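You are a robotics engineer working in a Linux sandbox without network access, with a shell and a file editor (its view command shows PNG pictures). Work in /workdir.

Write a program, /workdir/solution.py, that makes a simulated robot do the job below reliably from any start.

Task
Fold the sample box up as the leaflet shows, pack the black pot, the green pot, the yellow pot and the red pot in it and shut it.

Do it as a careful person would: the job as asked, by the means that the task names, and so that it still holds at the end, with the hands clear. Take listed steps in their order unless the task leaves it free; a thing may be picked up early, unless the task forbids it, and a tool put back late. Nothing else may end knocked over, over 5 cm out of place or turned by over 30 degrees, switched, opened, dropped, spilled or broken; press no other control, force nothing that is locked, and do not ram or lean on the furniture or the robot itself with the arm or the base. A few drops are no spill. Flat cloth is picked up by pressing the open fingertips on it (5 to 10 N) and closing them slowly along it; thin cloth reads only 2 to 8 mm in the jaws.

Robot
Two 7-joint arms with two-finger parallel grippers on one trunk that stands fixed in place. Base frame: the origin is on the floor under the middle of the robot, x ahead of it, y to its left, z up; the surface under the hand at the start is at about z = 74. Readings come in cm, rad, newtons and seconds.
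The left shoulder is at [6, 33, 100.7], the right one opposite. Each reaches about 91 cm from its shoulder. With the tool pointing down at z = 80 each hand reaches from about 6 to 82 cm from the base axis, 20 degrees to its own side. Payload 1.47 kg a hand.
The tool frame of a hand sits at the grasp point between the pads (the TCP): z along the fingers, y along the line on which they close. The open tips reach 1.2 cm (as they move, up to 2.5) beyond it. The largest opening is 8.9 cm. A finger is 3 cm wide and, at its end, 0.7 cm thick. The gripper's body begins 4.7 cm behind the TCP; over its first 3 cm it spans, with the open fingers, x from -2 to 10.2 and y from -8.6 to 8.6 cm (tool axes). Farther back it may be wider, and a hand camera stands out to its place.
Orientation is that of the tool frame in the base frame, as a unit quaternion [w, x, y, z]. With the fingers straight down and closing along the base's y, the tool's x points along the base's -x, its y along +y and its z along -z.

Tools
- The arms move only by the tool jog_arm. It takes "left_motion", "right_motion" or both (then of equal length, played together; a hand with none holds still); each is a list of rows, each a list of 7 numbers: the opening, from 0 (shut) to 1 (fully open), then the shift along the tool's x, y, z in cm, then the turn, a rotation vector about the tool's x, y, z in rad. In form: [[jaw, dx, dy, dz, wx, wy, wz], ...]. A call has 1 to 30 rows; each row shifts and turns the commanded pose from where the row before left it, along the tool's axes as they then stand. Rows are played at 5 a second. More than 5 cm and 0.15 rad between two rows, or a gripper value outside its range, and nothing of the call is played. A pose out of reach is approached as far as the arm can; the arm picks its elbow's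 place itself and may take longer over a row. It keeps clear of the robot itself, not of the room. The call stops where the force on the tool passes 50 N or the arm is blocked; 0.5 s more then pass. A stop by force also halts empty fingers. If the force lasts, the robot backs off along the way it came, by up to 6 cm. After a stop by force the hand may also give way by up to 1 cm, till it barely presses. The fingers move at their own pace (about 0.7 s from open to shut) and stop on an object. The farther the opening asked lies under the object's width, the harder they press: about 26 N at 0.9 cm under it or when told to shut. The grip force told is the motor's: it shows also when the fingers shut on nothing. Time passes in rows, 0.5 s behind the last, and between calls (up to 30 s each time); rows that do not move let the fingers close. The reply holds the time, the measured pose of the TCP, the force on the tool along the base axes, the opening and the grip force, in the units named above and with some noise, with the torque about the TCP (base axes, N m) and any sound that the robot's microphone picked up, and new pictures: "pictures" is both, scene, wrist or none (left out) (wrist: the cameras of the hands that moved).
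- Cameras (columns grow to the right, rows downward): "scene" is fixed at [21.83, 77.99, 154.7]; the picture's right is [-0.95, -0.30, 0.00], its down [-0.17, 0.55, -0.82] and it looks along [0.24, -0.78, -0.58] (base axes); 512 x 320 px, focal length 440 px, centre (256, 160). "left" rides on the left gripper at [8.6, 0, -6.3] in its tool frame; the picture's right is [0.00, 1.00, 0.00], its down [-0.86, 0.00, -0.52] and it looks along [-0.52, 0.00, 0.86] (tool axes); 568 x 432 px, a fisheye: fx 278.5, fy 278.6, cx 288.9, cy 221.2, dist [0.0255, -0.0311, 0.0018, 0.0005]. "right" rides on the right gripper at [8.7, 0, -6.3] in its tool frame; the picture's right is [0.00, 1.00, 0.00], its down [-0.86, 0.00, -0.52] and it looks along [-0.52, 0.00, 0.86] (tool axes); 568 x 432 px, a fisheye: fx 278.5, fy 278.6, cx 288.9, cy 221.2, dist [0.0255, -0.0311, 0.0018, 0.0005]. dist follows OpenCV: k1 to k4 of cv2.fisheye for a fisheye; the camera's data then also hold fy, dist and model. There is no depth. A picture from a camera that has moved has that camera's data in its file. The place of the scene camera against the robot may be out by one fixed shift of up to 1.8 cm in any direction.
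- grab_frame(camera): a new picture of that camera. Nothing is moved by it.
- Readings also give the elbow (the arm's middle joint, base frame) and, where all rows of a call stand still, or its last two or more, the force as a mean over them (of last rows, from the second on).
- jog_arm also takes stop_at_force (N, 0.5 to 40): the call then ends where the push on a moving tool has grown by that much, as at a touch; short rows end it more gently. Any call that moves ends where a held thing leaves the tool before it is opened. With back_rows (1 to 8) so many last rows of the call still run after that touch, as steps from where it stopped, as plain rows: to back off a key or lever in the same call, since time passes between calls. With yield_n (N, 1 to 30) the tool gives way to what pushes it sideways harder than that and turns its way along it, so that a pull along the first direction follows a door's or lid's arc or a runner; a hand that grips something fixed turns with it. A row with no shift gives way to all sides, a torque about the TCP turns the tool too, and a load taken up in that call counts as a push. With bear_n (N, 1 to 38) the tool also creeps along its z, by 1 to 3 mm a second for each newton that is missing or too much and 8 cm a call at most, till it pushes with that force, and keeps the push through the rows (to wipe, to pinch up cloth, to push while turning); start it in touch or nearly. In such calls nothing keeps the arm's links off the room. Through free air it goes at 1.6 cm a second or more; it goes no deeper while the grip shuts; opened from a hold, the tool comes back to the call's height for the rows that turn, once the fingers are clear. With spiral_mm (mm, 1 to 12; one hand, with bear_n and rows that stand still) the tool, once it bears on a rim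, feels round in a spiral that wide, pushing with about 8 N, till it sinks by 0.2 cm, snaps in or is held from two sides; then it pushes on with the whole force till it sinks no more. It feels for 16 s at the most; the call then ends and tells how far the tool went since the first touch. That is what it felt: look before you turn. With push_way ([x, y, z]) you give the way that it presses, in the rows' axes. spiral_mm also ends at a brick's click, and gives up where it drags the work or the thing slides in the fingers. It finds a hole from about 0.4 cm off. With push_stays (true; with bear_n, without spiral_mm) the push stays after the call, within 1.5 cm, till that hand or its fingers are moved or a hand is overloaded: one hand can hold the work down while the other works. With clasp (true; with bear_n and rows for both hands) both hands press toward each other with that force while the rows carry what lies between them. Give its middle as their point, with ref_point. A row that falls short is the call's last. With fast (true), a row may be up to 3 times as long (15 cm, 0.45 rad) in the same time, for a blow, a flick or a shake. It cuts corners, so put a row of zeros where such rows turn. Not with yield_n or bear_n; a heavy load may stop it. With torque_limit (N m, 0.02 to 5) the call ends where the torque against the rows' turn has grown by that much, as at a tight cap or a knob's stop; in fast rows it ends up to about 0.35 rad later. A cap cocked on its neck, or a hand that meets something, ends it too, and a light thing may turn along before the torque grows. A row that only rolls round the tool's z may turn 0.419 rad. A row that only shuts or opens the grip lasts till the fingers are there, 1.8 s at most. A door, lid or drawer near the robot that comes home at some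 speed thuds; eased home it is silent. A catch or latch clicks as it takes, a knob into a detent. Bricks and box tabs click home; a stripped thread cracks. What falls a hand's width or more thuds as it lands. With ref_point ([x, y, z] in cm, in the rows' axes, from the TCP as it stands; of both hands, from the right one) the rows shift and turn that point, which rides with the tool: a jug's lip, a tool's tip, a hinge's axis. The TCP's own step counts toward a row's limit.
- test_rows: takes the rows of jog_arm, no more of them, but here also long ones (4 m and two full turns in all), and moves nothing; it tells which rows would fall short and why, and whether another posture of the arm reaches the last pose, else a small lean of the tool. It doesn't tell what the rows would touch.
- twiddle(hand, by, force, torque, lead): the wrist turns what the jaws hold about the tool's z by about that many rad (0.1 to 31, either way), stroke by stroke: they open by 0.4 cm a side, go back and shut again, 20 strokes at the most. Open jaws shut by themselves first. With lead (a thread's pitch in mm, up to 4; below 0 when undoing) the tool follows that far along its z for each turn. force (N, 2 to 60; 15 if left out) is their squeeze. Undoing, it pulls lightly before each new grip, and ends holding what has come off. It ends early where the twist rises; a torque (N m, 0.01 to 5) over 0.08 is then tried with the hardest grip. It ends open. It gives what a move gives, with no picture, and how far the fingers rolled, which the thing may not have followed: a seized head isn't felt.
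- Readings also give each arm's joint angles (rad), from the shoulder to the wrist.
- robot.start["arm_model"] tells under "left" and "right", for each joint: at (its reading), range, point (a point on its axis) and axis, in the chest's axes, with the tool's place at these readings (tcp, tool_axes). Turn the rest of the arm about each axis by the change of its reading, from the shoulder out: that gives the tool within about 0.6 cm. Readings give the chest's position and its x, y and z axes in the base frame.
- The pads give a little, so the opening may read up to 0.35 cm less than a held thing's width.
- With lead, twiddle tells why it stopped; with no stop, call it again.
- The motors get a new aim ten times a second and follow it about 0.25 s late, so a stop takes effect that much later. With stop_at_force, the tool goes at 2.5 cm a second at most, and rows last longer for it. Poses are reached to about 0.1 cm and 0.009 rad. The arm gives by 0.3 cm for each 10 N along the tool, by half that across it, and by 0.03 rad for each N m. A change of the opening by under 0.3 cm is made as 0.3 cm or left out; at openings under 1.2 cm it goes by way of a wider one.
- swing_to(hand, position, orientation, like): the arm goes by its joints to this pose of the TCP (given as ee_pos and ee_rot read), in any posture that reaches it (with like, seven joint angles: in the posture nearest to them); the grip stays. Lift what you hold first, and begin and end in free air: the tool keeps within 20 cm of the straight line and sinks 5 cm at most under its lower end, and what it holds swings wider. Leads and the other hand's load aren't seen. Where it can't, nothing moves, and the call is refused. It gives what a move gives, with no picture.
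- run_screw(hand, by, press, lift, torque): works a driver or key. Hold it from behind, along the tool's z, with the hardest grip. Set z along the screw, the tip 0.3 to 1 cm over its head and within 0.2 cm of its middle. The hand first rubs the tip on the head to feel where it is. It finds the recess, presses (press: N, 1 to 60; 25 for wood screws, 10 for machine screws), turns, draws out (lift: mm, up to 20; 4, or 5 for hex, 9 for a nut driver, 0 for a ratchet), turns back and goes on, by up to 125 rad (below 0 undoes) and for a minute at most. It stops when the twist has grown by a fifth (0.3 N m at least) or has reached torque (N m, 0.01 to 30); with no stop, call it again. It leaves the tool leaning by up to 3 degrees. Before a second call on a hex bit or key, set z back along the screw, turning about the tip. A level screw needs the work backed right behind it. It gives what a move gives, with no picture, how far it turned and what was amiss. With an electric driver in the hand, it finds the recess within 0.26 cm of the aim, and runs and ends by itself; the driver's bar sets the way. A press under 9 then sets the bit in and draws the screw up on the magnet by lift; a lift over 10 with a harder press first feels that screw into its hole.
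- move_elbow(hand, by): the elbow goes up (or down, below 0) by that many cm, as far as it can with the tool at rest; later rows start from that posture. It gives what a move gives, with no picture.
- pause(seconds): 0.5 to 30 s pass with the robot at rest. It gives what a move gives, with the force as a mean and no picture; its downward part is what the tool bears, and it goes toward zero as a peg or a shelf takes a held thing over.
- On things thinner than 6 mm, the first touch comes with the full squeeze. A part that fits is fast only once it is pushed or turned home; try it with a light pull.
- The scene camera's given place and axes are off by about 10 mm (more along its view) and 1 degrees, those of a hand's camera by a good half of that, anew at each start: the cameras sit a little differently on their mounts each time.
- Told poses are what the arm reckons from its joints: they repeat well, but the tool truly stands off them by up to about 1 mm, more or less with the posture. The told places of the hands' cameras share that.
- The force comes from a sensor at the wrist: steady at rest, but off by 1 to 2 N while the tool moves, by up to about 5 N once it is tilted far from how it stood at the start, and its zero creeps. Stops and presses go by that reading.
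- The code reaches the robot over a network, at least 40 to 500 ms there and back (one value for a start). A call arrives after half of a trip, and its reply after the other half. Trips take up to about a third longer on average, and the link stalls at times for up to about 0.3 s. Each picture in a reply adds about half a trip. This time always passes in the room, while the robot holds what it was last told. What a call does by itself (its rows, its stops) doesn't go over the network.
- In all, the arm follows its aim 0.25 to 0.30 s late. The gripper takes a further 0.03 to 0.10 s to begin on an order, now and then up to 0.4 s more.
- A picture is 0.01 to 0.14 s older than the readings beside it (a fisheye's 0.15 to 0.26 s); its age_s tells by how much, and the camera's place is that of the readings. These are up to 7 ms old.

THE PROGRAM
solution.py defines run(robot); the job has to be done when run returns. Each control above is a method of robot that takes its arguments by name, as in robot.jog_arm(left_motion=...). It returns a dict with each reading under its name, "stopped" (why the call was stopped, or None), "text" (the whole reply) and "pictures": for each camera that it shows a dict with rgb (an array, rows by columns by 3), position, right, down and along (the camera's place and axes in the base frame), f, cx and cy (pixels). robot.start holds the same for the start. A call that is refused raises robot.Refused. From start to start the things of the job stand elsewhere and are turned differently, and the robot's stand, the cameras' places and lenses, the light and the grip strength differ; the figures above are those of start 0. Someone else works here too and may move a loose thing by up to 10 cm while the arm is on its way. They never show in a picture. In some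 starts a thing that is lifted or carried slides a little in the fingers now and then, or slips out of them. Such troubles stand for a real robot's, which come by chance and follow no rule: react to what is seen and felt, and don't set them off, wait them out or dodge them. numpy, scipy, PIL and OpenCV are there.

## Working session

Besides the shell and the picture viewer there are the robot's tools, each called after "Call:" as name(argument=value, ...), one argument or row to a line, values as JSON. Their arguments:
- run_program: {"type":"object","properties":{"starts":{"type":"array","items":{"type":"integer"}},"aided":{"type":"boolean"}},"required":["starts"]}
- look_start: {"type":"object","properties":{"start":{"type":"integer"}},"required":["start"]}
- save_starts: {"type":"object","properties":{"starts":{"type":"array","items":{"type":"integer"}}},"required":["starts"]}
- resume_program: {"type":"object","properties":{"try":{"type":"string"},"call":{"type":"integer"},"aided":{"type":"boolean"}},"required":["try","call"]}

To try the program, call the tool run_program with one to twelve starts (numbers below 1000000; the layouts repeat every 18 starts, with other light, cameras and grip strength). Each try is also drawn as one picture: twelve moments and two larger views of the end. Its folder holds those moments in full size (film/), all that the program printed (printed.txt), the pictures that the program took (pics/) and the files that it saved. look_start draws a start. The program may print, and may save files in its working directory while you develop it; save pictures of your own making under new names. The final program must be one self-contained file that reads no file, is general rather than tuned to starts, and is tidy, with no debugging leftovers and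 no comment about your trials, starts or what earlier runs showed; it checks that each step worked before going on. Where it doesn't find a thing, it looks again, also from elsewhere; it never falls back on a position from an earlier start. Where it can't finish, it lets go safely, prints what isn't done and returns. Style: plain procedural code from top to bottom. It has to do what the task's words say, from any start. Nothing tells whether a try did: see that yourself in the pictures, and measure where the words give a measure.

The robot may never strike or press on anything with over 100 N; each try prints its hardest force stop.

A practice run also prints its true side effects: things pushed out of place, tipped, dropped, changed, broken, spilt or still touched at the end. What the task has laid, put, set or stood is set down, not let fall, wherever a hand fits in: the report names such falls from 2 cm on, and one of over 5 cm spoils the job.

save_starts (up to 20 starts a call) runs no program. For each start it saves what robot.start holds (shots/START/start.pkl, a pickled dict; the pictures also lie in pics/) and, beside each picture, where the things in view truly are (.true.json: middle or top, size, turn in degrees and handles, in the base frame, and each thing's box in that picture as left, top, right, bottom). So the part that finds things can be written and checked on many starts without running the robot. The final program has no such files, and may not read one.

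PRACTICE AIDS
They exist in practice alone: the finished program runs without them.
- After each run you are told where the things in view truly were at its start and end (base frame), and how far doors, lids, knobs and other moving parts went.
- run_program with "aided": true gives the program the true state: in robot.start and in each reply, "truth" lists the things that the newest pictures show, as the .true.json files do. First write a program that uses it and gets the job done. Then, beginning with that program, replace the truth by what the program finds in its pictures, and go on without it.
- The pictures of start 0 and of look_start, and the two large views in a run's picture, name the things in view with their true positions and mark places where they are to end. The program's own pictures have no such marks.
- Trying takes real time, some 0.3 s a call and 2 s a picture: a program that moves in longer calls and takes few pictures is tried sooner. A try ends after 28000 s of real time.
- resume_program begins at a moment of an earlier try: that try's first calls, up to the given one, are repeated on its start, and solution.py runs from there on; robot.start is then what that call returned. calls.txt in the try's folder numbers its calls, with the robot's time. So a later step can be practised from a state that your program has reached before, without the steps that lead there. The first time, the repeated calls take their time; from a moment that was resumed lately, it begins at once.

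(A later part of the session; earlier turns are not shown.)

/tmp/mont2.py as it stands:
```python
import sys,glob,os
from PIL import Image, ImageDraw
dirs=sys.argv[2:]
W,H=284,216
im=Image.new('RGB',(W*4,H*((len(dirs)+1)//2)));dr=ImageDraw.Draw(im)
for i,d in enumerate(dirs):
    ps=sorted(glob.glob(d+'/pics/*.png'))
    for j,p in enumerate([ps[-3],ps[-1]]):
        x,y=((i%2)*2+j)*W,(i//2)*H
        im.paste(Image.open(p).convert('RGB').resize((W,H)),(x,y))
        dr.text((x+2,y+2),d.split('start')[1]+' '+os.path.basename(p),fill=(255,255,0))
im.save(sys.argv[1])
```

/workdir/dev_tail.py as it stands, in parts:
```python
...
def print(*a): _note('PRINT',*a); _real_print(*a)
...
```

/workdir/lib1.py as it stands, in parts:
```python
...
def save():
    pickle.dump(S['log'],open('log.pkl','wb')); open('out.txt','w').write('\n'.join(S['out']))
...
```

Call:
resume_program(
  try="090_start529",
  call=104,
)

```text
start 529: the program ran to its end; ended at 232 s after 0 calls; force stops 1, the hardest at 50 N; side effects: sb box is still touched; sb box left side is still touched; picture: runs/093_start529/film.png
truly, at the start (base frame, cm): sample box middle [39.3, -18.8, 74.1], turned -7.0 degrees; black pot middle [58.4, -6.6, 75.2], turned 31.0 degrees; sample box inside top [39.4, -18.6, 74.3], turned -7.0 degrees; green pot middle [60.9, 0.4, 75.2], turned 147.0 degrees; yellow pot middle [58.0, 14.6, 75.2], turned 101.0 degrees; red pot middle [61.5, -19.0, 75.2], turned 117.0 degrees; sample box lid flap middle [43.0, 13.2, 74.1], turned to 0.0 degrees (shut 90.0, open 0.0); sample box lid middle [41.8, 3.0, 74.1], turned to 0.0 degrees (shut 90.0, open 0.0); sample box right lid wing middle [51.5, 2.3, 74.1], turned to 0.0 degrees (shut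 90.0, open 0.0); sample box right front ear middle [48.7, -31.1, 74.1], turned to -0.0 degrees (shut 90.0, open 0.0); sample box front wall middle [38.1, -29.9, 74.1], turned to -0.0 degrees (shut 90.0, open 0.0); sample box wall top middle [37.7, -32.8, 74.1], turned to -0.0 degrees (shut 90.0, open 0.0); sample box inner wall middle [37.4, -35.6, 74.1], turned to -0.0 degrees (shut 90.0, open 0.0); sample box left lid wing middle [32.3, 4.5, 74.1], turned to 0.0 degrees (shut 90.0, open 0.0); sample box right side middle [50.0, -20.0, 74.1], turned to -0.0 degrees (shut 90.0, open 0.0); sample box back wall middle [40.6, -7.6, 74.1], turned to -0.0 degrees (shut 90.0, open 0.0)
truly, at the end (base frame, cm): sample box middle [39.6, -5.9, 74.1], turned 0.0 degrees; black pot middle [62.1, -10.1, 75.2], turned 31.0 degrees; sample box inside top [39.6, -5.7, 74.3], turned 0.0 degrees; green pot middle [60.9, 0.4, 75.2], turned 147.0 degrees; yellow pot middle [58.0, 14.6, 75.2], turned 101.0 degrees; red pot middle [61.5, -19.0, 75.2], turned 117.0 degrees; sample box right side middle [47.9, -5.9, 76.7], turned to 86.8 degrees (shut 90.0, open 0.0); sample box left side middle [28.9, -5.8, 74.2], turned to -0.0 degrees (shut 90.0, open 0.0); sample box right back ear middle [48.5, 5.3, 76.6], turned to -11.5 degrees (shut 90.0, open 0.0); sample box back wall middle [39.6, 5.4, 74.2], turned to 0.2 degrees (shut 90.0, open 0.0); sample box left front ear middle [28.9, -17.1, 74.2], turned to 0.2 degrees (shut 90.0, open 0.0); sample box left back ear middle [28.9, 5.3, 74.2], turned to 0.2 degrees (shut 90.0, open 0.0); sample box right front ear middle [48.5, -17.1, 76.7], turned to -11.6 degrees (shut 90.0, open 0.0); sample box front wall middle [39.6, -17.1,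 74.2], turned to 0.1 degrees (shut 90.0, open 0.0); sample box wall top middle [39.6, -20.0, 74.2], turned to -0.0 degrees (shut 90.0, open 0.0); sample box right lid wing middle [49.3, 16.4, 74.2], turned to 0.0 degrees (shut 90.0, open 0.0)
truly, parts that move: sample box lid flap turns from 90 (shut) to 0 (open) degrees: 0 at the start, 0 to 0 on the way, 0 at the end; sample box lid turns from 90 (shut) to 0 (open) degrees: 0 at the start, 0 to 0 on the way, -0 at the end; sample box right lid wing turns from 90 (shut) to 0 (open) degrees: 0 at the start, 0 to 0 on the way, 0 at the end; sample box right front ear turns from 90 (shut) to 0 (open) degrees: -0 at the start, -11.6 to -0 on the way, -11.6 at the end; sample box front wall turns from 90 (shut) to 0 (open) degrees: -0 at the start, -0 to 0.1 on the way, 0.1 at the end; sample box wall top turns from 90 (shut) to 0 (open) degrees: -0 at the start, -0 to -0 on the way, -0 at the end; sample box inner wall turns from 90 (shut) to 0 (open) degrees: -0 at the start, -0 to -0 on the way, -0 at the end; sample box left lid wing turns from 90 (shut) to 0 (open) degrees: 0 at the start, 0 to 0.2 on the way, 0.2 at the end
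None
left_force [-2.6, 1.0, 34.1]
right_ee_pos [24.95, -6.03, 76.5]
right_ee_rot [0.008, 1.0, 0.003, -0.008]
right_force [-22.4, -5.6, 11.9]
right_joint angles [-0.344, 0.047, 1.278, 2.733, -0.101, 0.421, 1.019]
```

```bash
cd /workdir; cp final_solution.py solution.py; cmp solution.py runs/090_start529/solution.py && echo restored
```

```text
restored
```

Call:
run_program(
  starts=[532,533,534,536,537,538,539],
)

```text
start 532: the program ran to its end; ended at 900 s after 343 calls; force stops 0; side effects: none; picture: runs/094_start532/film.png
truly, at the start (base frame, cm): sample box middle [44.6, 6.8, 74.1], turned -15.0 degrees; black pot middle [67.5, 26.3, 75.2], turned -176.0 degrees; sample box inside top [44.7, 7.0, 74.3], turned -15.0 degrees; green pot middle [66.8, 17.1, 75.2], turned -130.0 degrees; yellow pot middle [66.2, -0.7, 75.2], turned 104.0 degrees; red pot middle [65.8, -12.4, 75.2], turned 87.0 degrees; sample box left back ear middle [37.2, 20.4, 74.1], turned to 0.0 degrees (shut 90.0, open 0.0); sample box back wall middle [47.6, 17.7, 74.1], turned to -0.0 degrees (shut 90.0, open 0.0); sample box left lid wing middle [41.1, 30.8, 74.1], turned to 0.0 degrees (shut 90.0, open 0.0); sample box lid middle [50.4, 28.0, 74.1], turned to 0.0 degrees (shut 90.0, open 0.0); sample box left side middle [34.3, 9.6, 74.1], turned to -0.0 degrees (shut 90.0, open 0.0); sample box inner wall middle [40.2, -9.6, 74.1], turned to -0.0 degrees (shut 90.0, open 0.0); sample box right back ear middle [57.9, 14.8, 74.1], turned to 0.0 degrees (shut 90.0, open 0.0); sample box wall top middle [41.0, -6.8, 74.1], turned to -0.0 degrees (shut 90.0, open 0.0); sample box front wall middle [41.7, -4.0, 74.1], turned to -0.0 degrees (shut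 90.0, open 0.0); sample box right lid wing middle [59.8, 25.8, 74.1], turned to 0.0 degrees (shut 90.0, open 0.0)
truly, at the end (base frame, cm): sample box inside top [43.6, -5.6, 74.3], turned 0.0 degrees; sample box wall top middle [43.6, -14.1, 79.3], turned to 87.4 degrees (shut 90.0, open 0.0); sample box front wall middle [43.6, -14.4, 76.7], turned to 89.4 degrees (shut 90.0, open 0.0); sample box inner wall middle [43.6, -13.7, 76.8], turned to 91.8 degrees (shut 90.0, open 0.0); sample box lid flap middle [43.6, -13.2, 76.5], turned to 85.1 degrees (shut 90.0, open 0.0); sample box lid middle [43.6, -5.0, 78.9], turned to 94.6 degrees (shut 90.0, open 0.0); sample box left lid wing middle [36.0, -5.3, 76.9], turned to 93.3 degrees (shut 90.0, open 0.0); sample box left side middle [35.4, -5.7, 76.7], turned to 89.7 degrees (shut 90.0, open 0.0); sample box right lid wing middle [51.1, -5.3, 76.9], turned to 95.2 degrees (shut 90.0, open 0.0); sample box right side middle [51.8, -5.7, 76.7], turned to 89.7 degrees (shut 90.0, open 0.0); sample box back wall middle [43.6, 3.0, 76.7], turned to 87.7 degrees (shut 90.0, open 0.0)
truly, parts that move: sample box left back ear turns from 90 (shut) to 0 (open) degrees: 0 at the start, -20.1 to 166.7 on the way, 93.3 at the end; sample box back wall turns from 90 (shut) to 0 (open) degrees: -0 at the start, -0.8 to 90.5 on the way, 87.7 at the end; sample box left lid wing turns from 90 (shut) to 0 (open) degrees: 0 at the start, -0.2 to 161.9 on the way, 93.3 at the end; sample box lid turns from 90 (shut) to 0 (open) degrees: 0 at the start, -0.3 to 94.6 on the way, 94.6 at the end; sample box left side turns from 90 (shut) to 0 (open) degrees: -0 at the start, -0.1 to 143.3 on the way, 89.7 at the end; sample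 box inner wall turns from 90 (shut) to 0 (open) degrees: -0 at the start, -0 to 129 on the way, 91.8 at the end; sample box right back ear turns from 90 (shut) to 0 (open) degrees: 0 at the start, -27.7 to 159.9 on the way, 90.1 at the end; sample box wall top turns from 90 (shut) to 0 (open) degrees: -0 at the start, -0.1 to 89.2 on the way, 87.4 at the end
The box is folded, packed and shut.

start 533: the program ran to its end; ended at 938 s after 379 calls; force stops 0; side effects: none; picture: runs/094_start533/film.png
truly, at the start (base frame, cm): sample box middle [42.7, -3.5, 74.1], turned 27.0 degrees; black pot middle [63.3, -2.4, 75.2], turned 151.0 degrees; sample box inside top [42.6, -3.3, 74.3], turned 27.0 degrees; green pot middle [56.6, 14.0, 75.2], turned 57.0 degrees; yellow pot middle [59.6, 5.0, 75.2], turned 19.0 degrees; red pot middle [56.8, -26.5, 75.2], turned -71.0 degrees; sample box left front ear middle [38.2, -18.3, 74.1], turned to -0.0 degrees (shut 90.0, open 0.0); sample box wall top middle [49.0, -16.1, 74.1], turned to -0.0 degrees (shut 90.0, open 0.0); sample box front wall middle [47.7, -13.5, 74.1], turned to -0.0 degrees (shut 90.0, open 0.0); sample box inner wall middle [50.3, -18.6, 74.1], turned to -0.0 degrees (shut 90.0, open 0.0); sample box back wall middle [37.6, 6.6, 74.1], turned to -0.0 degrees (shut 90.0, open 0.0); sample box left side middle [33.1, -8.3, 74.1], turned to -0.0 degrees (shut 90.0, open 0.0); sample box lid middle [32.8, 16.1, 74.1], turned to 0.0 degrees (shut 90.0, open 0.0); sample box right lid wing middle [41.3, 20.8, 74.1], turned to 0.0 degrees (shut 90.0, open 0.0); sample box right back ear middle [47.2, 11.3, 74.1], turned to 0.0 degrees (shut 90.0, open 0.0); sample box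 right front ear middle [57.3, -8.7, 74.1], turned to -0.0 degrees (shut 90.0, open 0.0)
truly, at the end (base frame, cm): sample box inside top [38.8, -3.7, 74.3], turned -1.0 degrees; sample box wall top middle [38.7, -12.2, 79.3], turned to 87.5 degrees (shut 90.0, open 0.0); sample box front wall middle [38.7, -12.5, 76.7], turned to 89.4 degrees (shut 90.0, open 0.0); sample box inner wall middle [38.7, -11.8, 76.8], turned to 91.7 degrees (shut 90.0, open 0.0); sample box lid flap middle [38.7, -11.4, 76.5], turned to 85.2 degrees (shut 90.0, open 0.0); sample box lid middle [38.8, -3.2, 78.9], turned to 94.6 degrees (shut 90.0, open 0.0); sample box left lid wing middle [31.1, -3.3, 76.9], turned to 92.4 degrees (shut 90.0, open 0.0); sample box left side middle [30.6, -3.8, 76.7], turned to 89.7 degrees (shut 90.0, open 0.0); sample box right lid wing middle [46.4, -3.5, 76.9], turned to 92.7 degrees (shut 90.0, open 0.0); sample box right side middle [46.9, -3.9, 76.7], turned to 89.7 degrees (shut 90.0, open 0.0); sample box back wall middle [38.9, 4.9, 76.7], turned to 87.7 degrees (shut 90.0, open 0.0)
truly, parts that move: sample box left front ear turns from 90 (shut) to 0 (open) degrees: -0 at the start, -22.1 to 161.3 on the way, 89.6 at the end; sample box wall top turns from 90 (shut) to 0 (open) degrees: -0 at the start, -0.5 to 89.4 on the way, 87.5 at the end; sample box front wall turns from 90 (shut) to 0 (open) degrees: -0 at the start, -0.1 to 90.5 on the way, 89.4 at the end; sample box inner wall turns from 90 (shut) to 0 (open) degrees: -0 at the start, -0 to 131.2 on the way, 91.7 at the end; sample box back wall turns from 90 (shut) to 0 (open) degrees: -0 at the start, -0.7 to 90.5 on the way, 87.7 at the end; sample box left side turns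 from 90 (shut) to 0 (open) degrees: -0 at the start, -0.1 to 144.1 on the way, 89.7 at the end; sample box lid turns from 90 (shut) to 0 (open) degrees: 0 at the start, -0.2 to 94.6 on the way, 94.6 at the end; sample box right lid wing turns from 90 (shut) to 0 (open) degrees: 0 at the start, 0 to 161 on the way, 92.7 at the end
The box is folded, packed and shut.

start 534: the program ran to its end; ended at 874 s after 342 calls; force stops 0; side effects: none; picture: runs/094_start534/film.png
truly, at the start (base frame, cm): sample box middle [39.5, -10.8, 74.1], turned -15.0 degrees; black pot middle [61.7, 2.3, 75.2], turned -49.0 degrees; sample box inside top [39.6, -10.6, 74.3], turned -15.0 degrees; green pot middle [59.2, 19.3, 75.2], turned -84.0 degrees; yellow pot middle [63.2, -13.3, 75.2], turned -148.0 degrees; red pot middle [58.0, -23.8, 75.2], turned -73.0 degrees; sample box wall top middle [35.9, -24.4, 74.1], turned to -0.0 degrees (shut 90.0, open 0.0); sample box front wall middle [36.6, -21.6, 74.1], turned to -0.0 degrees (shut 90.0, open 0.0); sample box inner wall middle [35.1, -27.2, 74.1], turned to -0.0 degrees (shut 90.0, open 0.0); sample box right front ear middle [46.9, -24.4, 74.1], turned to -0.0 degrees (shut 90.0, open 0.0); sample box left front ear middle [26.3, -18.9, 74.1], turned to -0.0 degrees (shut 90.0, open 0.0); sample box left lid wing middle [35.9, 13.2, 74.1], turned to 0.0 degrees (shut 90.0, open 0.0); sample box right side middle [49.9, -13.6, 74.1], turned to -0.0 degrees (shut 90.0, open 0.0); sample box lid middle [45.2, 10.4, 74.1], turned to 0.0 degrees (shut 90.0, open 0.0); sample box left back ear middle [32.1, 2.8, 74.1], turned to 0.0 degrees (shut 90.0, open 0.0); sample box back wall middle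 [42.4, 0.1, 74.1], turned to -0.0 degrees (shut 90.0, open 0.0)
truly, at the end (base frame, cm): sample box inside top [39.6, -5.7, 74.3], turned 0.0 degrees; sample box wall top middle [39.6, -14.2, 79.3], turned to 86.8 degrees (shut 90.0, open 0.0); sample box front wall middle [39.6, -14.5, 76.7], turned to 89.4 degrees (shut 90.0, open 0.0); sample box inner wall middle [39.6, -13.8, 76.8], turned to 92.4 degrees (shut 90.0, open 0.0); sample box lid flap middle [39.6, -13.3, 76.5], turned to 85.1 degrees (shut 90.0, open 0.0); sample box lid middle [39.6, -5.1, 78.9], turned to 94.6 degrees (shut 90.0, open 0.0); sample box left lid wing middle [32.0, -5.3, 76.9], turned to 93.2 degrees (shut 90.0, open 0.0); sample box left side middle [31.4, -5.8, 76.7], turned to 89.7 degrees (shut 90.0, open 0.0); sample box right lid wing middle [47.2, -5.4, 76.9], turned to 94.7 degrees (shut 90.0, open 0.0); sample box right side middle [47.8, -5.9, 76.7], turned to 89.7 degrees (shut 90.0, open 0.0); sample box back wall middle [39.7, 2.9, 76.7], turned to 87.7 degrees (shut 90.0, open 0.0)
truly, parts that move: sample box wall top turns from 90 (shut) to 0 (open) degrees: -0 at the start, -0.2 to 88.7 on the way, 86.8 at the end; sample box front wall turns from 90 (shut) to 0 (open) degrees: -0 at the start, -0.1 to 90.5 on the way, 89.4 at the end; sample box inner wall turns from 90 (shut) to 0 (open) degrees: -0 at the start, -0 to 131.4 on the way, 92.4 at the end; sample box right front ear turns from 90 (shut) to 0 (open) degrees: -0 at the start, -26.9 to 160.9 on the way, 89.6 at the end; sample box left front ear turns from 90 (shut) to 0 (open) degrees: -0 at the start, -25.1 to 165 on the way, 89.6 at the end; sample box left lid wing turns from 90 (shut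) to 0 (open) degrees: 0 at the start, -0.1 to 162.3 on the way, 93.2 at the end; sample box right side turns from 90 (shut) to 0 (open) degrees: -0 at the start, -0 to 145.8 on the way, 89.7 at the end; sample box lid turns from 90 (shut) to 0 (open) degrees: 0 at the start, -0.3 to 94.6 on the way, 94.6 at the end
The box is folded, packed and shut.

start 536: the program ran to its end; ended at 921 s after 355 calls; force stops 0; side effects: none; picture: runs/094_start536/film.png
truly, at the start (base frame, cm): sample box middle [50.5, -0.4, 74.1], turned 39.0 degrees; black pot middle [69.9, 11.7, 75.2], turned -139.0 degrees; sample box inside top [50.4, -0.3, 74.3], turned 39.0 degrees; green pot middle [70.6, 4.1, 75.2], turned 155.0 degrees; yellow pot middle [74.0, -8.3, 75.2], turned 20.0 degrees; red pot middle [71.5, -14.5, 75.2], turned -86.0 degrees; sample box right lid wing middle [44.1, 23.0, 74.1], turned to 0.0 degrees (shut 90.0, open 0.0); sample box left front ear middle [49.2, -15.9, 74.1], turned to -0.0 degrees (shut 90.0, open 0.0); sample box lid middle [36.7, 16.7, 74.1], turned to -0.0 degrees (shut 90.0, open 0.0); sample box left side middle [42.1, -7.1, 74.1], turned to 0.0 degrees (shut 90.0, open 0.0); sample box lid flap middle [30.3, 24.7, 74.1], turned to -0.0 degrees (shut 90.0, open 0.0); sample box right back ear middle [51.8, 15.0, 74.1], turned to 0.0 degrees (shut 90.0, open 0.0); sample box back wall middle [43.4, 8.4, 74.1], turned to -0.0 degrees (shut 90.0, open 0.0); sample box left lid wing middle [29.0, 10.9, 74.1], turned to 0.0 degrees (shut 90.0, open 0.0); sample box front wall middle [57.5, -9.1, 74.1], turned to -0.0 degrees (shut 90.0, open 0.0); sample box wall top middle [59.3, -11.4, 74.1], turned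 to -0.0 degrees (shut 90.0, open 0.0)
truly, at the end (base frame, cm): sample box inside top [49.0, -5.8, 74.3], turned 0.0 degrees; sample box wall top middle [49.0, -14.3, 79.3], turned to 88.0 degrees (shut 90.0, open 0.0); sample box front wall middle [49.0, -14.6, 76.7], turned to 89.4 degrees (shut 90.0, open 0.0); sample box inner wall middle [49.0, -13.9, 76.8], turned to 91.2 degrees (shut 90.0, open 0.0); sample box lid flap middle [49.0, -13.5, 76.5], turned to 85.1 degrees (shut 90.0, open 0.0); sample box lid middle [49.0, -5.2, 78.9], turned to 94.6 degrees (shut 90.0, open 0.0); sample box left lid wing middle [41.3, -5.5, 76.9], turned to 91.8 degrees (shut 90.0, open 0.0); sample box left side middle [40.8, -5.9, 76.7], turned to 89.7 degrees (shut 90.0, open 0.0); sample box right lid wing middle [56.5, -5.5, 76.9], turned to 93.9 degrees (shut 90.0, open 0.0); sample box right side middle [57.1, -5.9, 76.7], turned to 89.7 degrees (shut 90.0, open 0.0); sample box back wall middle [49.0, 2.8, 76.7], turned to 87.7 degrees (shut 90.0, open 0.0)
truly, parts that move: sample box right lid wing turns from 90 (shut) to 0 (open) degrees: 0 at the start, 0 to 163.1 on the way, 93.9 at the end; sample box left front ear turns from 90 (shut) to 0 (open) degrees: -0 at the start, -24.2 to 163.7 on the way, 89.6 at the end; sample box lid turns from 90 (shut) to 0 (open) degrees: -0 at the start, -0.5 to 94.6 on the way, 94.6 at the end; sample box left side turns from 90 (shut) to 0 (open) degrees: 0 at the start, -0.1 to 144.8 on the way, 89.7 at the end; sample box lid flap turns from 90 (shut) to 0 (open) degrees: -0 at the start, -0 to 123.8 on the way, 85.1 at the end; sample box right back ear turns from 90 (shut) to 0 (open) degrees: 0 at the start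, -24.4 to 161.7 on the way, 90.3 at the end; sample box back wall turns from 90 (shut) to 0 (open) degrees: -0 at the start, -0.9 to 90.5 on the way, 87.7 at the end; sample box left lid wing turns from 90 (shut) to 0 (open) degrees: 0 at the start, -0.1 to 159.4 on the way, 91.8 at the end
The box is folded, packed and shut.

start 537: the program ran to its end; ended at 908 s after 345 calls; force stops 0; side effects: none; picture: runs/094_start537/film.png
truly, at the start (base frame, cm): sample box middle [36.5, 7.3, 74.1], turned -9.0 degrees; black pot middle [56.6, 15.7, 75.2], turned -123.0 degrees; sample box inside top [36.6, 7.5, 74.3], turned -9.0 degrees; green pot middle [62.5, 5.8, 75.2], turned 178.0 degrees; yellow pot middle [63.5, 27.3, 75.2], turned 17.0 degrees; red pot middle [59.7, -6.1, 75.2], turned 116.0 degrees; sample box lid middle [40.1, 28.9, 74.1], turned to 0.0 degrees (shut 90.0, open 0.0); sample box lid flap middle [41.7, 39.0, 74.1], turned to 0.0 degrees (shut 90.0, open 0.0); sample box right lid wing middle [49.7, 27.7, 74.1], turned to 0.0 degrees (shut 90.0, open 0.0); sample box left lid wing middle [30.6, 30.8, 74.1], turned to 0.0 degrees (shut 90.0, open 0.0); sample box back wall middle [38.4, 18.4, 74.1], turned to -0.0 degrees (shut 90.0, open 0.0); sample box right back ear middle [48.9, 16.6, 74.1], turned to 0.0 degrees (shut 90.0, open 0.0); sample box left back ear middle [27.8, 20.1, 74.1], turned to 0.0 degrees (shut 90.0, open 0.0); sample box front wall middle [34.7, -3.8, 74.1], turned to -0.0 degrees (shut 90.0, open 0.0); sample box wall top middle [34.3, -6.6, 74.1], turned to -0.0 degrees (shut 90.0, open 0.0); sample box right front ear middle [45.3, -5.5, 74.1], turned to -0.0 degrees (shut 90.0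, open 0.0)
truly, at the end (base frame, cm): sample box middle [39.7, -1.9, 74.1], turned 1.0 degrees; sample box inside top [39.7, -1.7, 74.3], turned 1.0 degrees; sample box wall top middle [39.7, -10.3, 79.3], turned to 88.2 degrees (shut 90.0, open 0.0); sample box front wall middle [39.7, -10.6, 76.7], turned to 89.4 degrees (shut 90.0, open 0.0); sample box inner wall middle [39.7, -9.9, 76.8], turned to 91.0 degrees (shut 90.0, open 0.0); sample box lid flap middle [39.7, -9.4, 76.5], turned to 85.1 degrees (shut 90.0, open 0.0); sample box lid middle [39.6, -1.2, 78.9], turned to 94.6 degrees (shut 90.0, open 0.0); sample box left lid wing middle [32.1, -1.5, 76.9], turned to 94.9 degrees (shut 90.0, open 0.0); sample box left side middle [31.5, -2.0, 76.7], turned to 89.7 degrees (shut 90.0, open 0.0); sample box right lid wing middle [47.1, -1.4, 76.9], turned to 95.9 degrees (shut 90.0, open 0.0); sample box right side middle [47.8, -1.8, 76.7], turned to 89.7 degrees (shut 90.0, open 0.0); sample box back wall middle [39.6, 6.8, 76.7], turned to 87.7 degrees (shut 90.0, open 0.0)
truly, parts that move: sample box lid turns from 90 (shut) to 0 (open) degrees: 0 at the start, -0.4 to 94.6 on the way, 94.6 at the end; sample box lid flap turns from 90 (shut) to 0 (open) degrees: 0 at the start, 0 to 121.8 on the way, 85.1 at the end; sample box right lid wing turns from 90 (shut) to 0 (open) degrees: 0 at the start, 0 to 166.4 on the way, 95.9 at the end; sample box left lid wing turns from 90 (shut) to 0 (open) degrees: 0 at the start, -0.1 to 164.7 on the way, 94.9 at the end; sample box back wall turns from 90 (shut) to 0 (open) degrees: -0 at the start, -1 to 90.5 on the way, 87.7 at the end; sample box right back ear turns from 90 (shut) to 0 (open) degrees: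 0 at the start, -26.1 to 160.3 on the way, 90.1 at the end; sample box left back ear turns from 90 (shut) to 0 (open) degrees: 0 at the start, -18.6 to 164.4 on the way, 92 at the end; sample box front wall turns from 90 (shut) to 0 (open) degrees: -0 at the start, -0.2 to 90.6 on the way, 89.4 at the end
The box is folded, packed and shut.

start 538: the program ran to its end; ended at 905 s after 373 calls; force stops 0; side effects: none; picture: runs/094_start538/film.png
truly, at the start (base frame, cm): sample box middle [50.8, -6.3, 74.1], turned 13.0 degrees; black pot middle [65.7, 23.7, 75.2], turned -81.0 degrees; sample box inside top [50.7, -6.1, 74.3], turned 13.0 degrees; green pot middle [69.6, 4.1, 75.2], turned -91.0 degrees; yellow pot middle [73.1, -9.9, 75.2], turned -38.0 degrees; red pot middle [76.0, -18.0, 75.2], turned -143.0 degrees; sample box lid middle [45.7, 15.1, 74.1], turned to 0.0 degrees (shut 90.0, open 0.0); sample box left lid wing middle [36.2, 13.1, 74.1], turned to 0.0 degrees (shut 90.0, open 0.0); sample box left front ear middle [43.0, -19.7, 74.1], turned to -0.0 degrees (shut 90.0, open 0.0); sample box back wall middle [48.2, 4.7, 74.1], turned to -0.0 degrees (shut 90.0, open 0.0); sample box lid flap middle [43.3, 25.0, 74.1], turned to 0.0 degrees (shut 90.0, open 0.0); sample box right lid wing middle [55.0, 17.6, 74.1], turned to 0.0 degrees (shut 90.0, open 0.0); sample box left back ear middle [37.8, 2.1, 74.1], turned to 0.0 degrees (shut 90.0, open 0.0); sample box left side middle [40.3, -8.7, 74.1], turned to -0.0 degrees (shut 90.0, open 0.0); sample box wall top middle [54.0, -20.0, 74.1], turned to -0.0 degrees (shut 90.0, open 0.0); sample box front wall middle [53.4, -17.2, 74.1], turned to -0.0 degrees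 (shut 90.0, open 0.0)
truly, at the end (base frame, cm): sample box middle [49.2, -5.9, 74.1], turned 0.0 degrees; sample box inside top [49.2, -5.7, 74.3], turned 0.0 degrees; sample box wall top middle [49.1, -14.2, 79.3], turned to 88.2 degrees (shut 90.0, open 0.0); sample box front wall middle [49.1, -14.6, 76.7], turned to 89.4 degrees (shut 90.0, open 0.0); sample box inner wall middle [49.1, -13.8, 76.8], turned to 91.0 degrees (shut 90.0, open 0.0); sample box lid flap middle [49.1, -13.4, 76.5], turned to 85.1 degrees (shut 90.0, open 0.0); sample box lid middle [49.2, -5.2, 78.9], turned to 94.6 degrees (shut 90.0, open 0.0); sample box left lid wing middle [41.6, -5.4, 76.9], turned to 93.8 degrees (shut 90.0, open 0.0); sample box left side middle [41.0, -5.8, 76.7], turned to 89.7 degrees (shut 90.0, open 0.0); sample box right lid wing middle [56.7, -5.5, 76.9], turned to 95.6 degrees (shut 90.0, open 0.0); sample box right side middle [57.3, -6.0, 76.7], turned to 89.7 degrees (shut 90.0, open 0.0); sample box back wall middle [49.2, 2.9, 76.7], turned to 87.7 degrees (shut 90.0, open 0.0)
truly, parts that move: sample box lid turns from 90 (shut) to 0 (open) degrees: 0 at the start, -0.3 to 94.6 on the way, 94.6 at the end; sample box left lid wing turns from 90 (shut) to 0 (open) degrees: 0 at the start, -0.1 to 163.5 on the way, 93.8 at the end; sample box left front ear turns from 90 (shut) to 0 (open) degrees: -0 at the start, -23.1 to 166.9 on the way, 89.6 at the end; sample box back wall turns from 90 (shut) to 0 (open) degrees: -0 at the start, -1 to 90.5 on the way, 87.7 at the end; sample box lid flap turns from 90 (shut) to 0 (open) degrees: 0 at the start, 0 to 120.4 on the way, 85.1 at the end; sample box right lid wing turns from 90 (shut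) to 0 (open) degrees: 0 at the start, -0.1 to 166.8 on the way, 95.6 at the end; sample box left back ear turns from 90 (shut) to 0 (open) degrees: 0 at the start, -23 to 163.3 on the way, 90.9 at the end; sample box left side turns from 90 (shut) to 0 (open) degrees: -0 at the start, -0.1 to 144.4 on the way, 89.7 at the end
pack_pot: the red pot was not caught
The box is folded, packed and shut.

start 539: the program ran to its end; ended at 1035 s after 366 calls; force stops 0; side effects: none; picture: runs/094_start539/film.png
truly, at the start (base frame, cm): sample box middle [44.5, -11.1, 74.1], turned 153.0 degrees; black pot middle [51.6, 14.6, 75.2], turned -137.0 degrees; sample box inside top [44.4, -11.2, 74.3], turned 153.0 degrees; green pot middle [66.6, -2.3, 75.2], turned 9.0 degrees; yellow pot middle [47.0, 28.6, 75.2], turned 152.0 degrees; red pot middle [65.7, -13.6, 75.2], turned 30.0 degrees; sample box back wall middle [39.5, -21.1, 74.1], turned to -0.0 degrees (shut 90.0, open 0.0); sample box left back ear middle [49.1, -25.9, 74.1], turned to 0.0 degrees (shut 90.0, open 0.0); sample box lid middle [34.7, -30.7, 74.1], turned to 0.0 degrees (shut 90.0, open 0.0); sample box right back ear middle [30.0, -16.3, 74.1], turned to 0.0 degrees (shut 90.0, open 0.0); sample box right front ear middle [40.0, 3.8, 74.1], turned to -0.0 degrees (shut 90.0, open 0.0); sample box left side middle [54.1, -15.9, 74.1], turned to -0.0 degrees (shut 90.0, open 0.0); sample box left lid wing middle [43.2, -35.3, 74.1], turned to 0.0 degrees (shut 90.0, open 0.0); sample box inner wall middle [52.1, 4.1, 74.1], turned to -0.0 degrees (shut 90.0, open 0.0); sample box right side middle [34.9, -6.3, 74.1], turned to -0.0 degrees (shut 90.0, open 0.0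); sample box right lid wing middle [25.9, -26.6, 74.1], turned to 0.0 degrees (shut 90.0, open 0.0)
truly, at the end (base frame, cm): sample box inside top [39.2, 5.9, 74.3], turned -179.0 degrees; sample box wall top middle [39.1, 14.4, 79.3], turned to 88.3 degrees (shut 90.0, open 0.0); sample box front wall middle [39.1, 14.7, 76.7], turned to 89.4 degrees (shut 90.0, open 0.0); sample box inner wall middle [39.1, 14.0, 76.8], turned to 90.9 degrees (shut 90.0, open 0.0); sample box lid flap middle [39.1, 13.6, 76.5], turned to 85.1 degrees (shut 90.0, open 0.0); sample box lid middle [39.2, 5.3, 78.9], turned to 94.6 degrees (shut 90.0, open 0.0); sample box right lid wing middle [31.7, 5.5, 76.9], turned to 95.6 degrees (shut 90.0, open 0.0); sample box right side middle [31.1, 5.9, 76.7], turned to 89.7 degrees (shut 90.0, open 0.0); sample box left lid wing middle [46.8, 5.7, 76.9], turned to 94.7 degrees (shut 90.0, open 0.0); sample box left side middle [47.4, 6.2, 76.7], turned to 89.7 degrees (shut 90.0, open 0.0); sample box back wall middle [39.4, -2.7, 76.7], turned to 87.7 degrees (shut 90.0, open 0.0)
truly, parts that move: sample box back wall turns from 90 (shut) to 0 (open) degrees: -0 at the start, -1.1 to 90.5 on the way, 87.7 at the end; sample box left back ear turns from 90 (shut) to 0 (open) degrees: 0 at the start, -24.7 to 162.7 on the way, 91.1 at the end; sample box lid turns from 90 (shut) to 0 (open) degrees: 0 at the start, -0.4 to 94.6 on the way, 94.6 at the end; sample box right back ear turns from 90 (shut) to 0 (open) degrees: 0 at the start, -23 to 164.3 on the way, 92.2 at the end; sample box right front ear turns from 90 (shut) to 0 (open) degrees: -0 at the start, -23 to 163.5 on the way, 89.6 at the end; sample box left side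 turns from 90 (shut) to 0 (open) degrees: -0 at the start, -0 to 145 on the way, 89.7 at the end; sample box left lid wing turns from 90 (shut) to 0 (open) degrees: 0 at the start, 0 to 163.9 on the way, 94.7 at the end; sample box inner wall turns from 90 (shut) to 0 (open) degrees: -0 at the start, -0 to 131.8 on the way, 90.9 at the end
The box is folded, packed and shut.
```

```bash
cd /workdir; python3 /tmp/mont2.py /tmp/m1.png runs/094_start*; cmp solution.py runs/094_start539/solution.py && echo same-as-tested; grep -n "open(\|truth\|pickle\|imwrite\|\.save(" solution.py; grep -n -i "start [0-9]\|trial\|debug" solution.py; python3 - <<'EOF'
import glob,os
from PIL import Image, ImageDraw
W,H=340,259
im=Image.new('RGB',(W*3,H*2));dr=ImageDraw.Draw(im)
for i,(d,which) in enumerate([('090_start523',0),('094_start538',-2)]):
    ps=[os.path.basename(p)[:-4] for p in sorted(glob.glob(f'runs/{d}/pics/*.png'))][3:]
    num=[int(p[:3]) for p in ps]
    single=[k for k in range(len(ps)) if not any(abs(num[k]-num[j])==1 for j in range(len(ps)))]
    print(d,[ps[k] for k in single])
EOF
```

```text
same-as-tested
090_start523 ['033_right', '055_right', '070_left', '091_left', '387_right', '403_left', '420_left', '437_left']
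094_start538 ['067_left', '319_left', '337_left', '354_right', '372_right', '385_right']
```

View /tmp/m1.png

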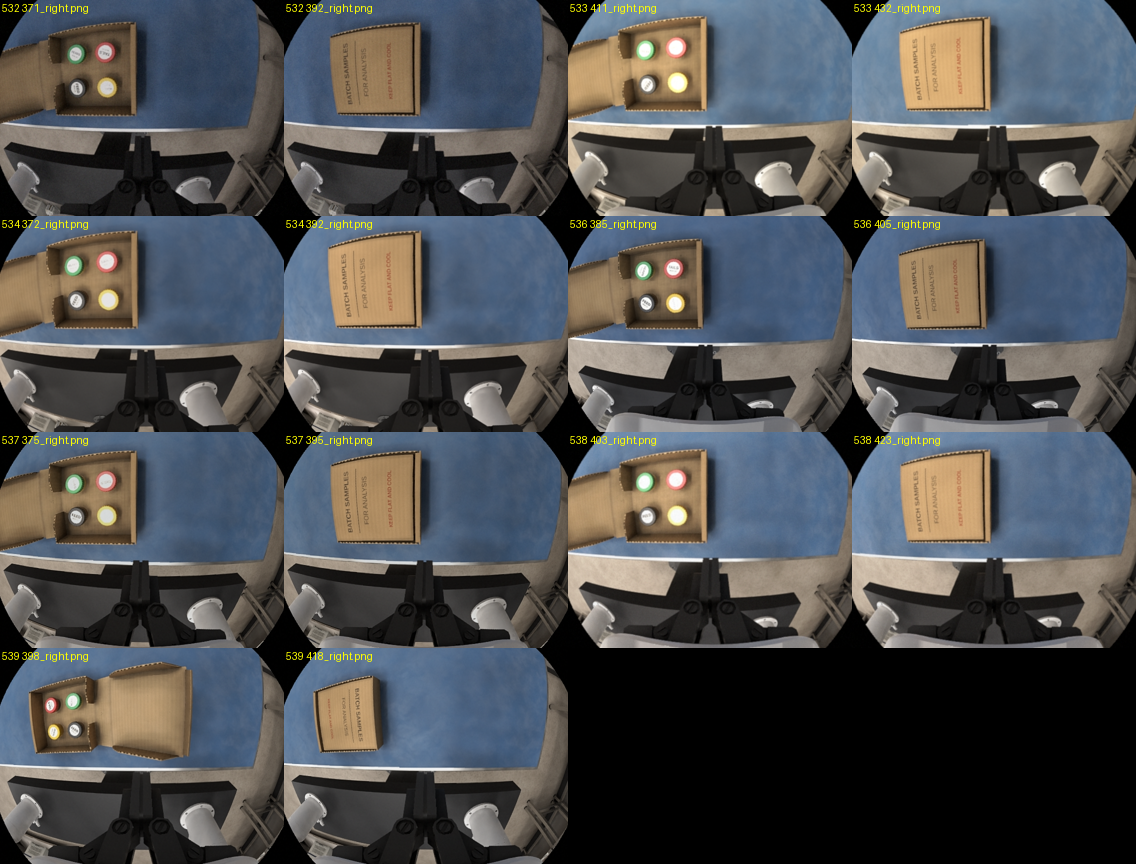

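```bash
cd /workdir; ls runs/090_start523/pics | grep png | sed -n 8,26p | tr '\n' ' '; python3 - <<'EOF'
import glob,os
from PIL import Image, ImageDraw
W,H=320,243
def near(d,n,side,step):
    k=n+step
    while not os.path.exists(f'runs/{d}/pics/{k:03d}_{side}.png'): k+=step
    return f'{k:03d}_{side}'
rows=[('090_start523',33,'right'),('090_start523',55,'right'),('094_start538',372,'right')]
im=Image.new('RGB',(W*3,H*3));dr=ImageDraw.Draw(im)
for i,(d,n,side) in enumerate(rows):
    for j,p in enumerate([near(d,n,side,-1),f'{n:03d}_{side}',near(d,n,side,1)]):
        im.paste(Image.open(f'runs/{d}/pics/{p}.png').convert('RGB').resize((W,H)),(j*W,i*H))
        dr.text((j*W+2,i*H+2),d+' '+p,fill=(255,255,0))
im.save('/tmp/m3.png')
EOF
```

```text
021_left.png 022_right.png 025_left.png 026_right.png 028_left.png 029_right.png 033_right.png 050_left.png 051_right.png 055_right.png 065_left.png 066_right.png 070_left.png 086_left.png 087_right.png 091_left.png 107_left.png 108_right.png 133_left.png 
```

View /tmp/m3.png

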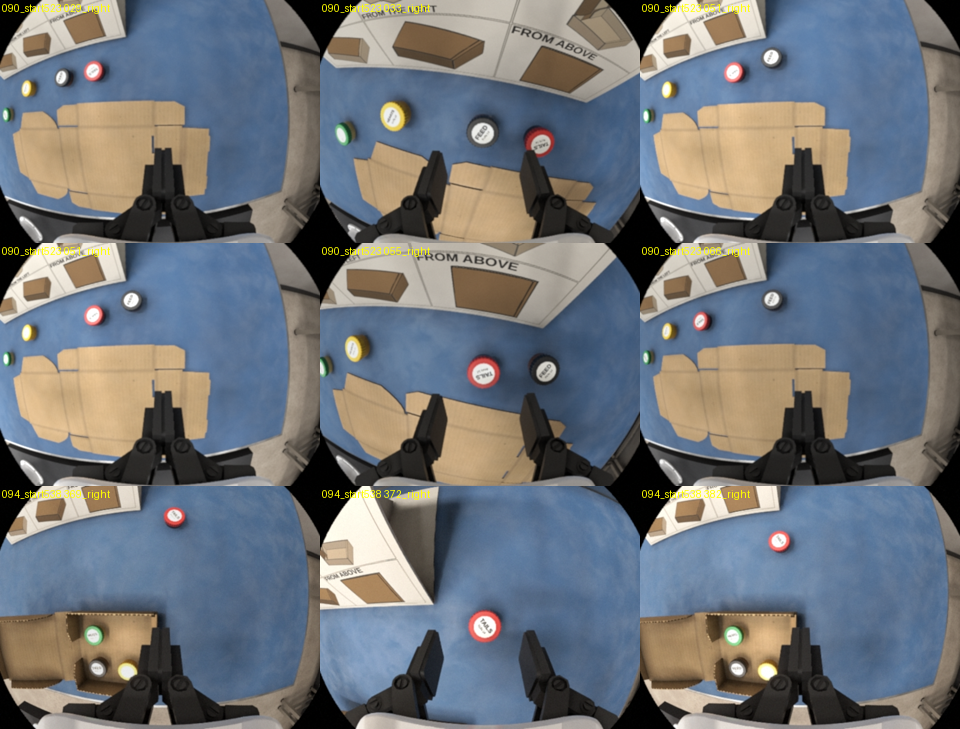

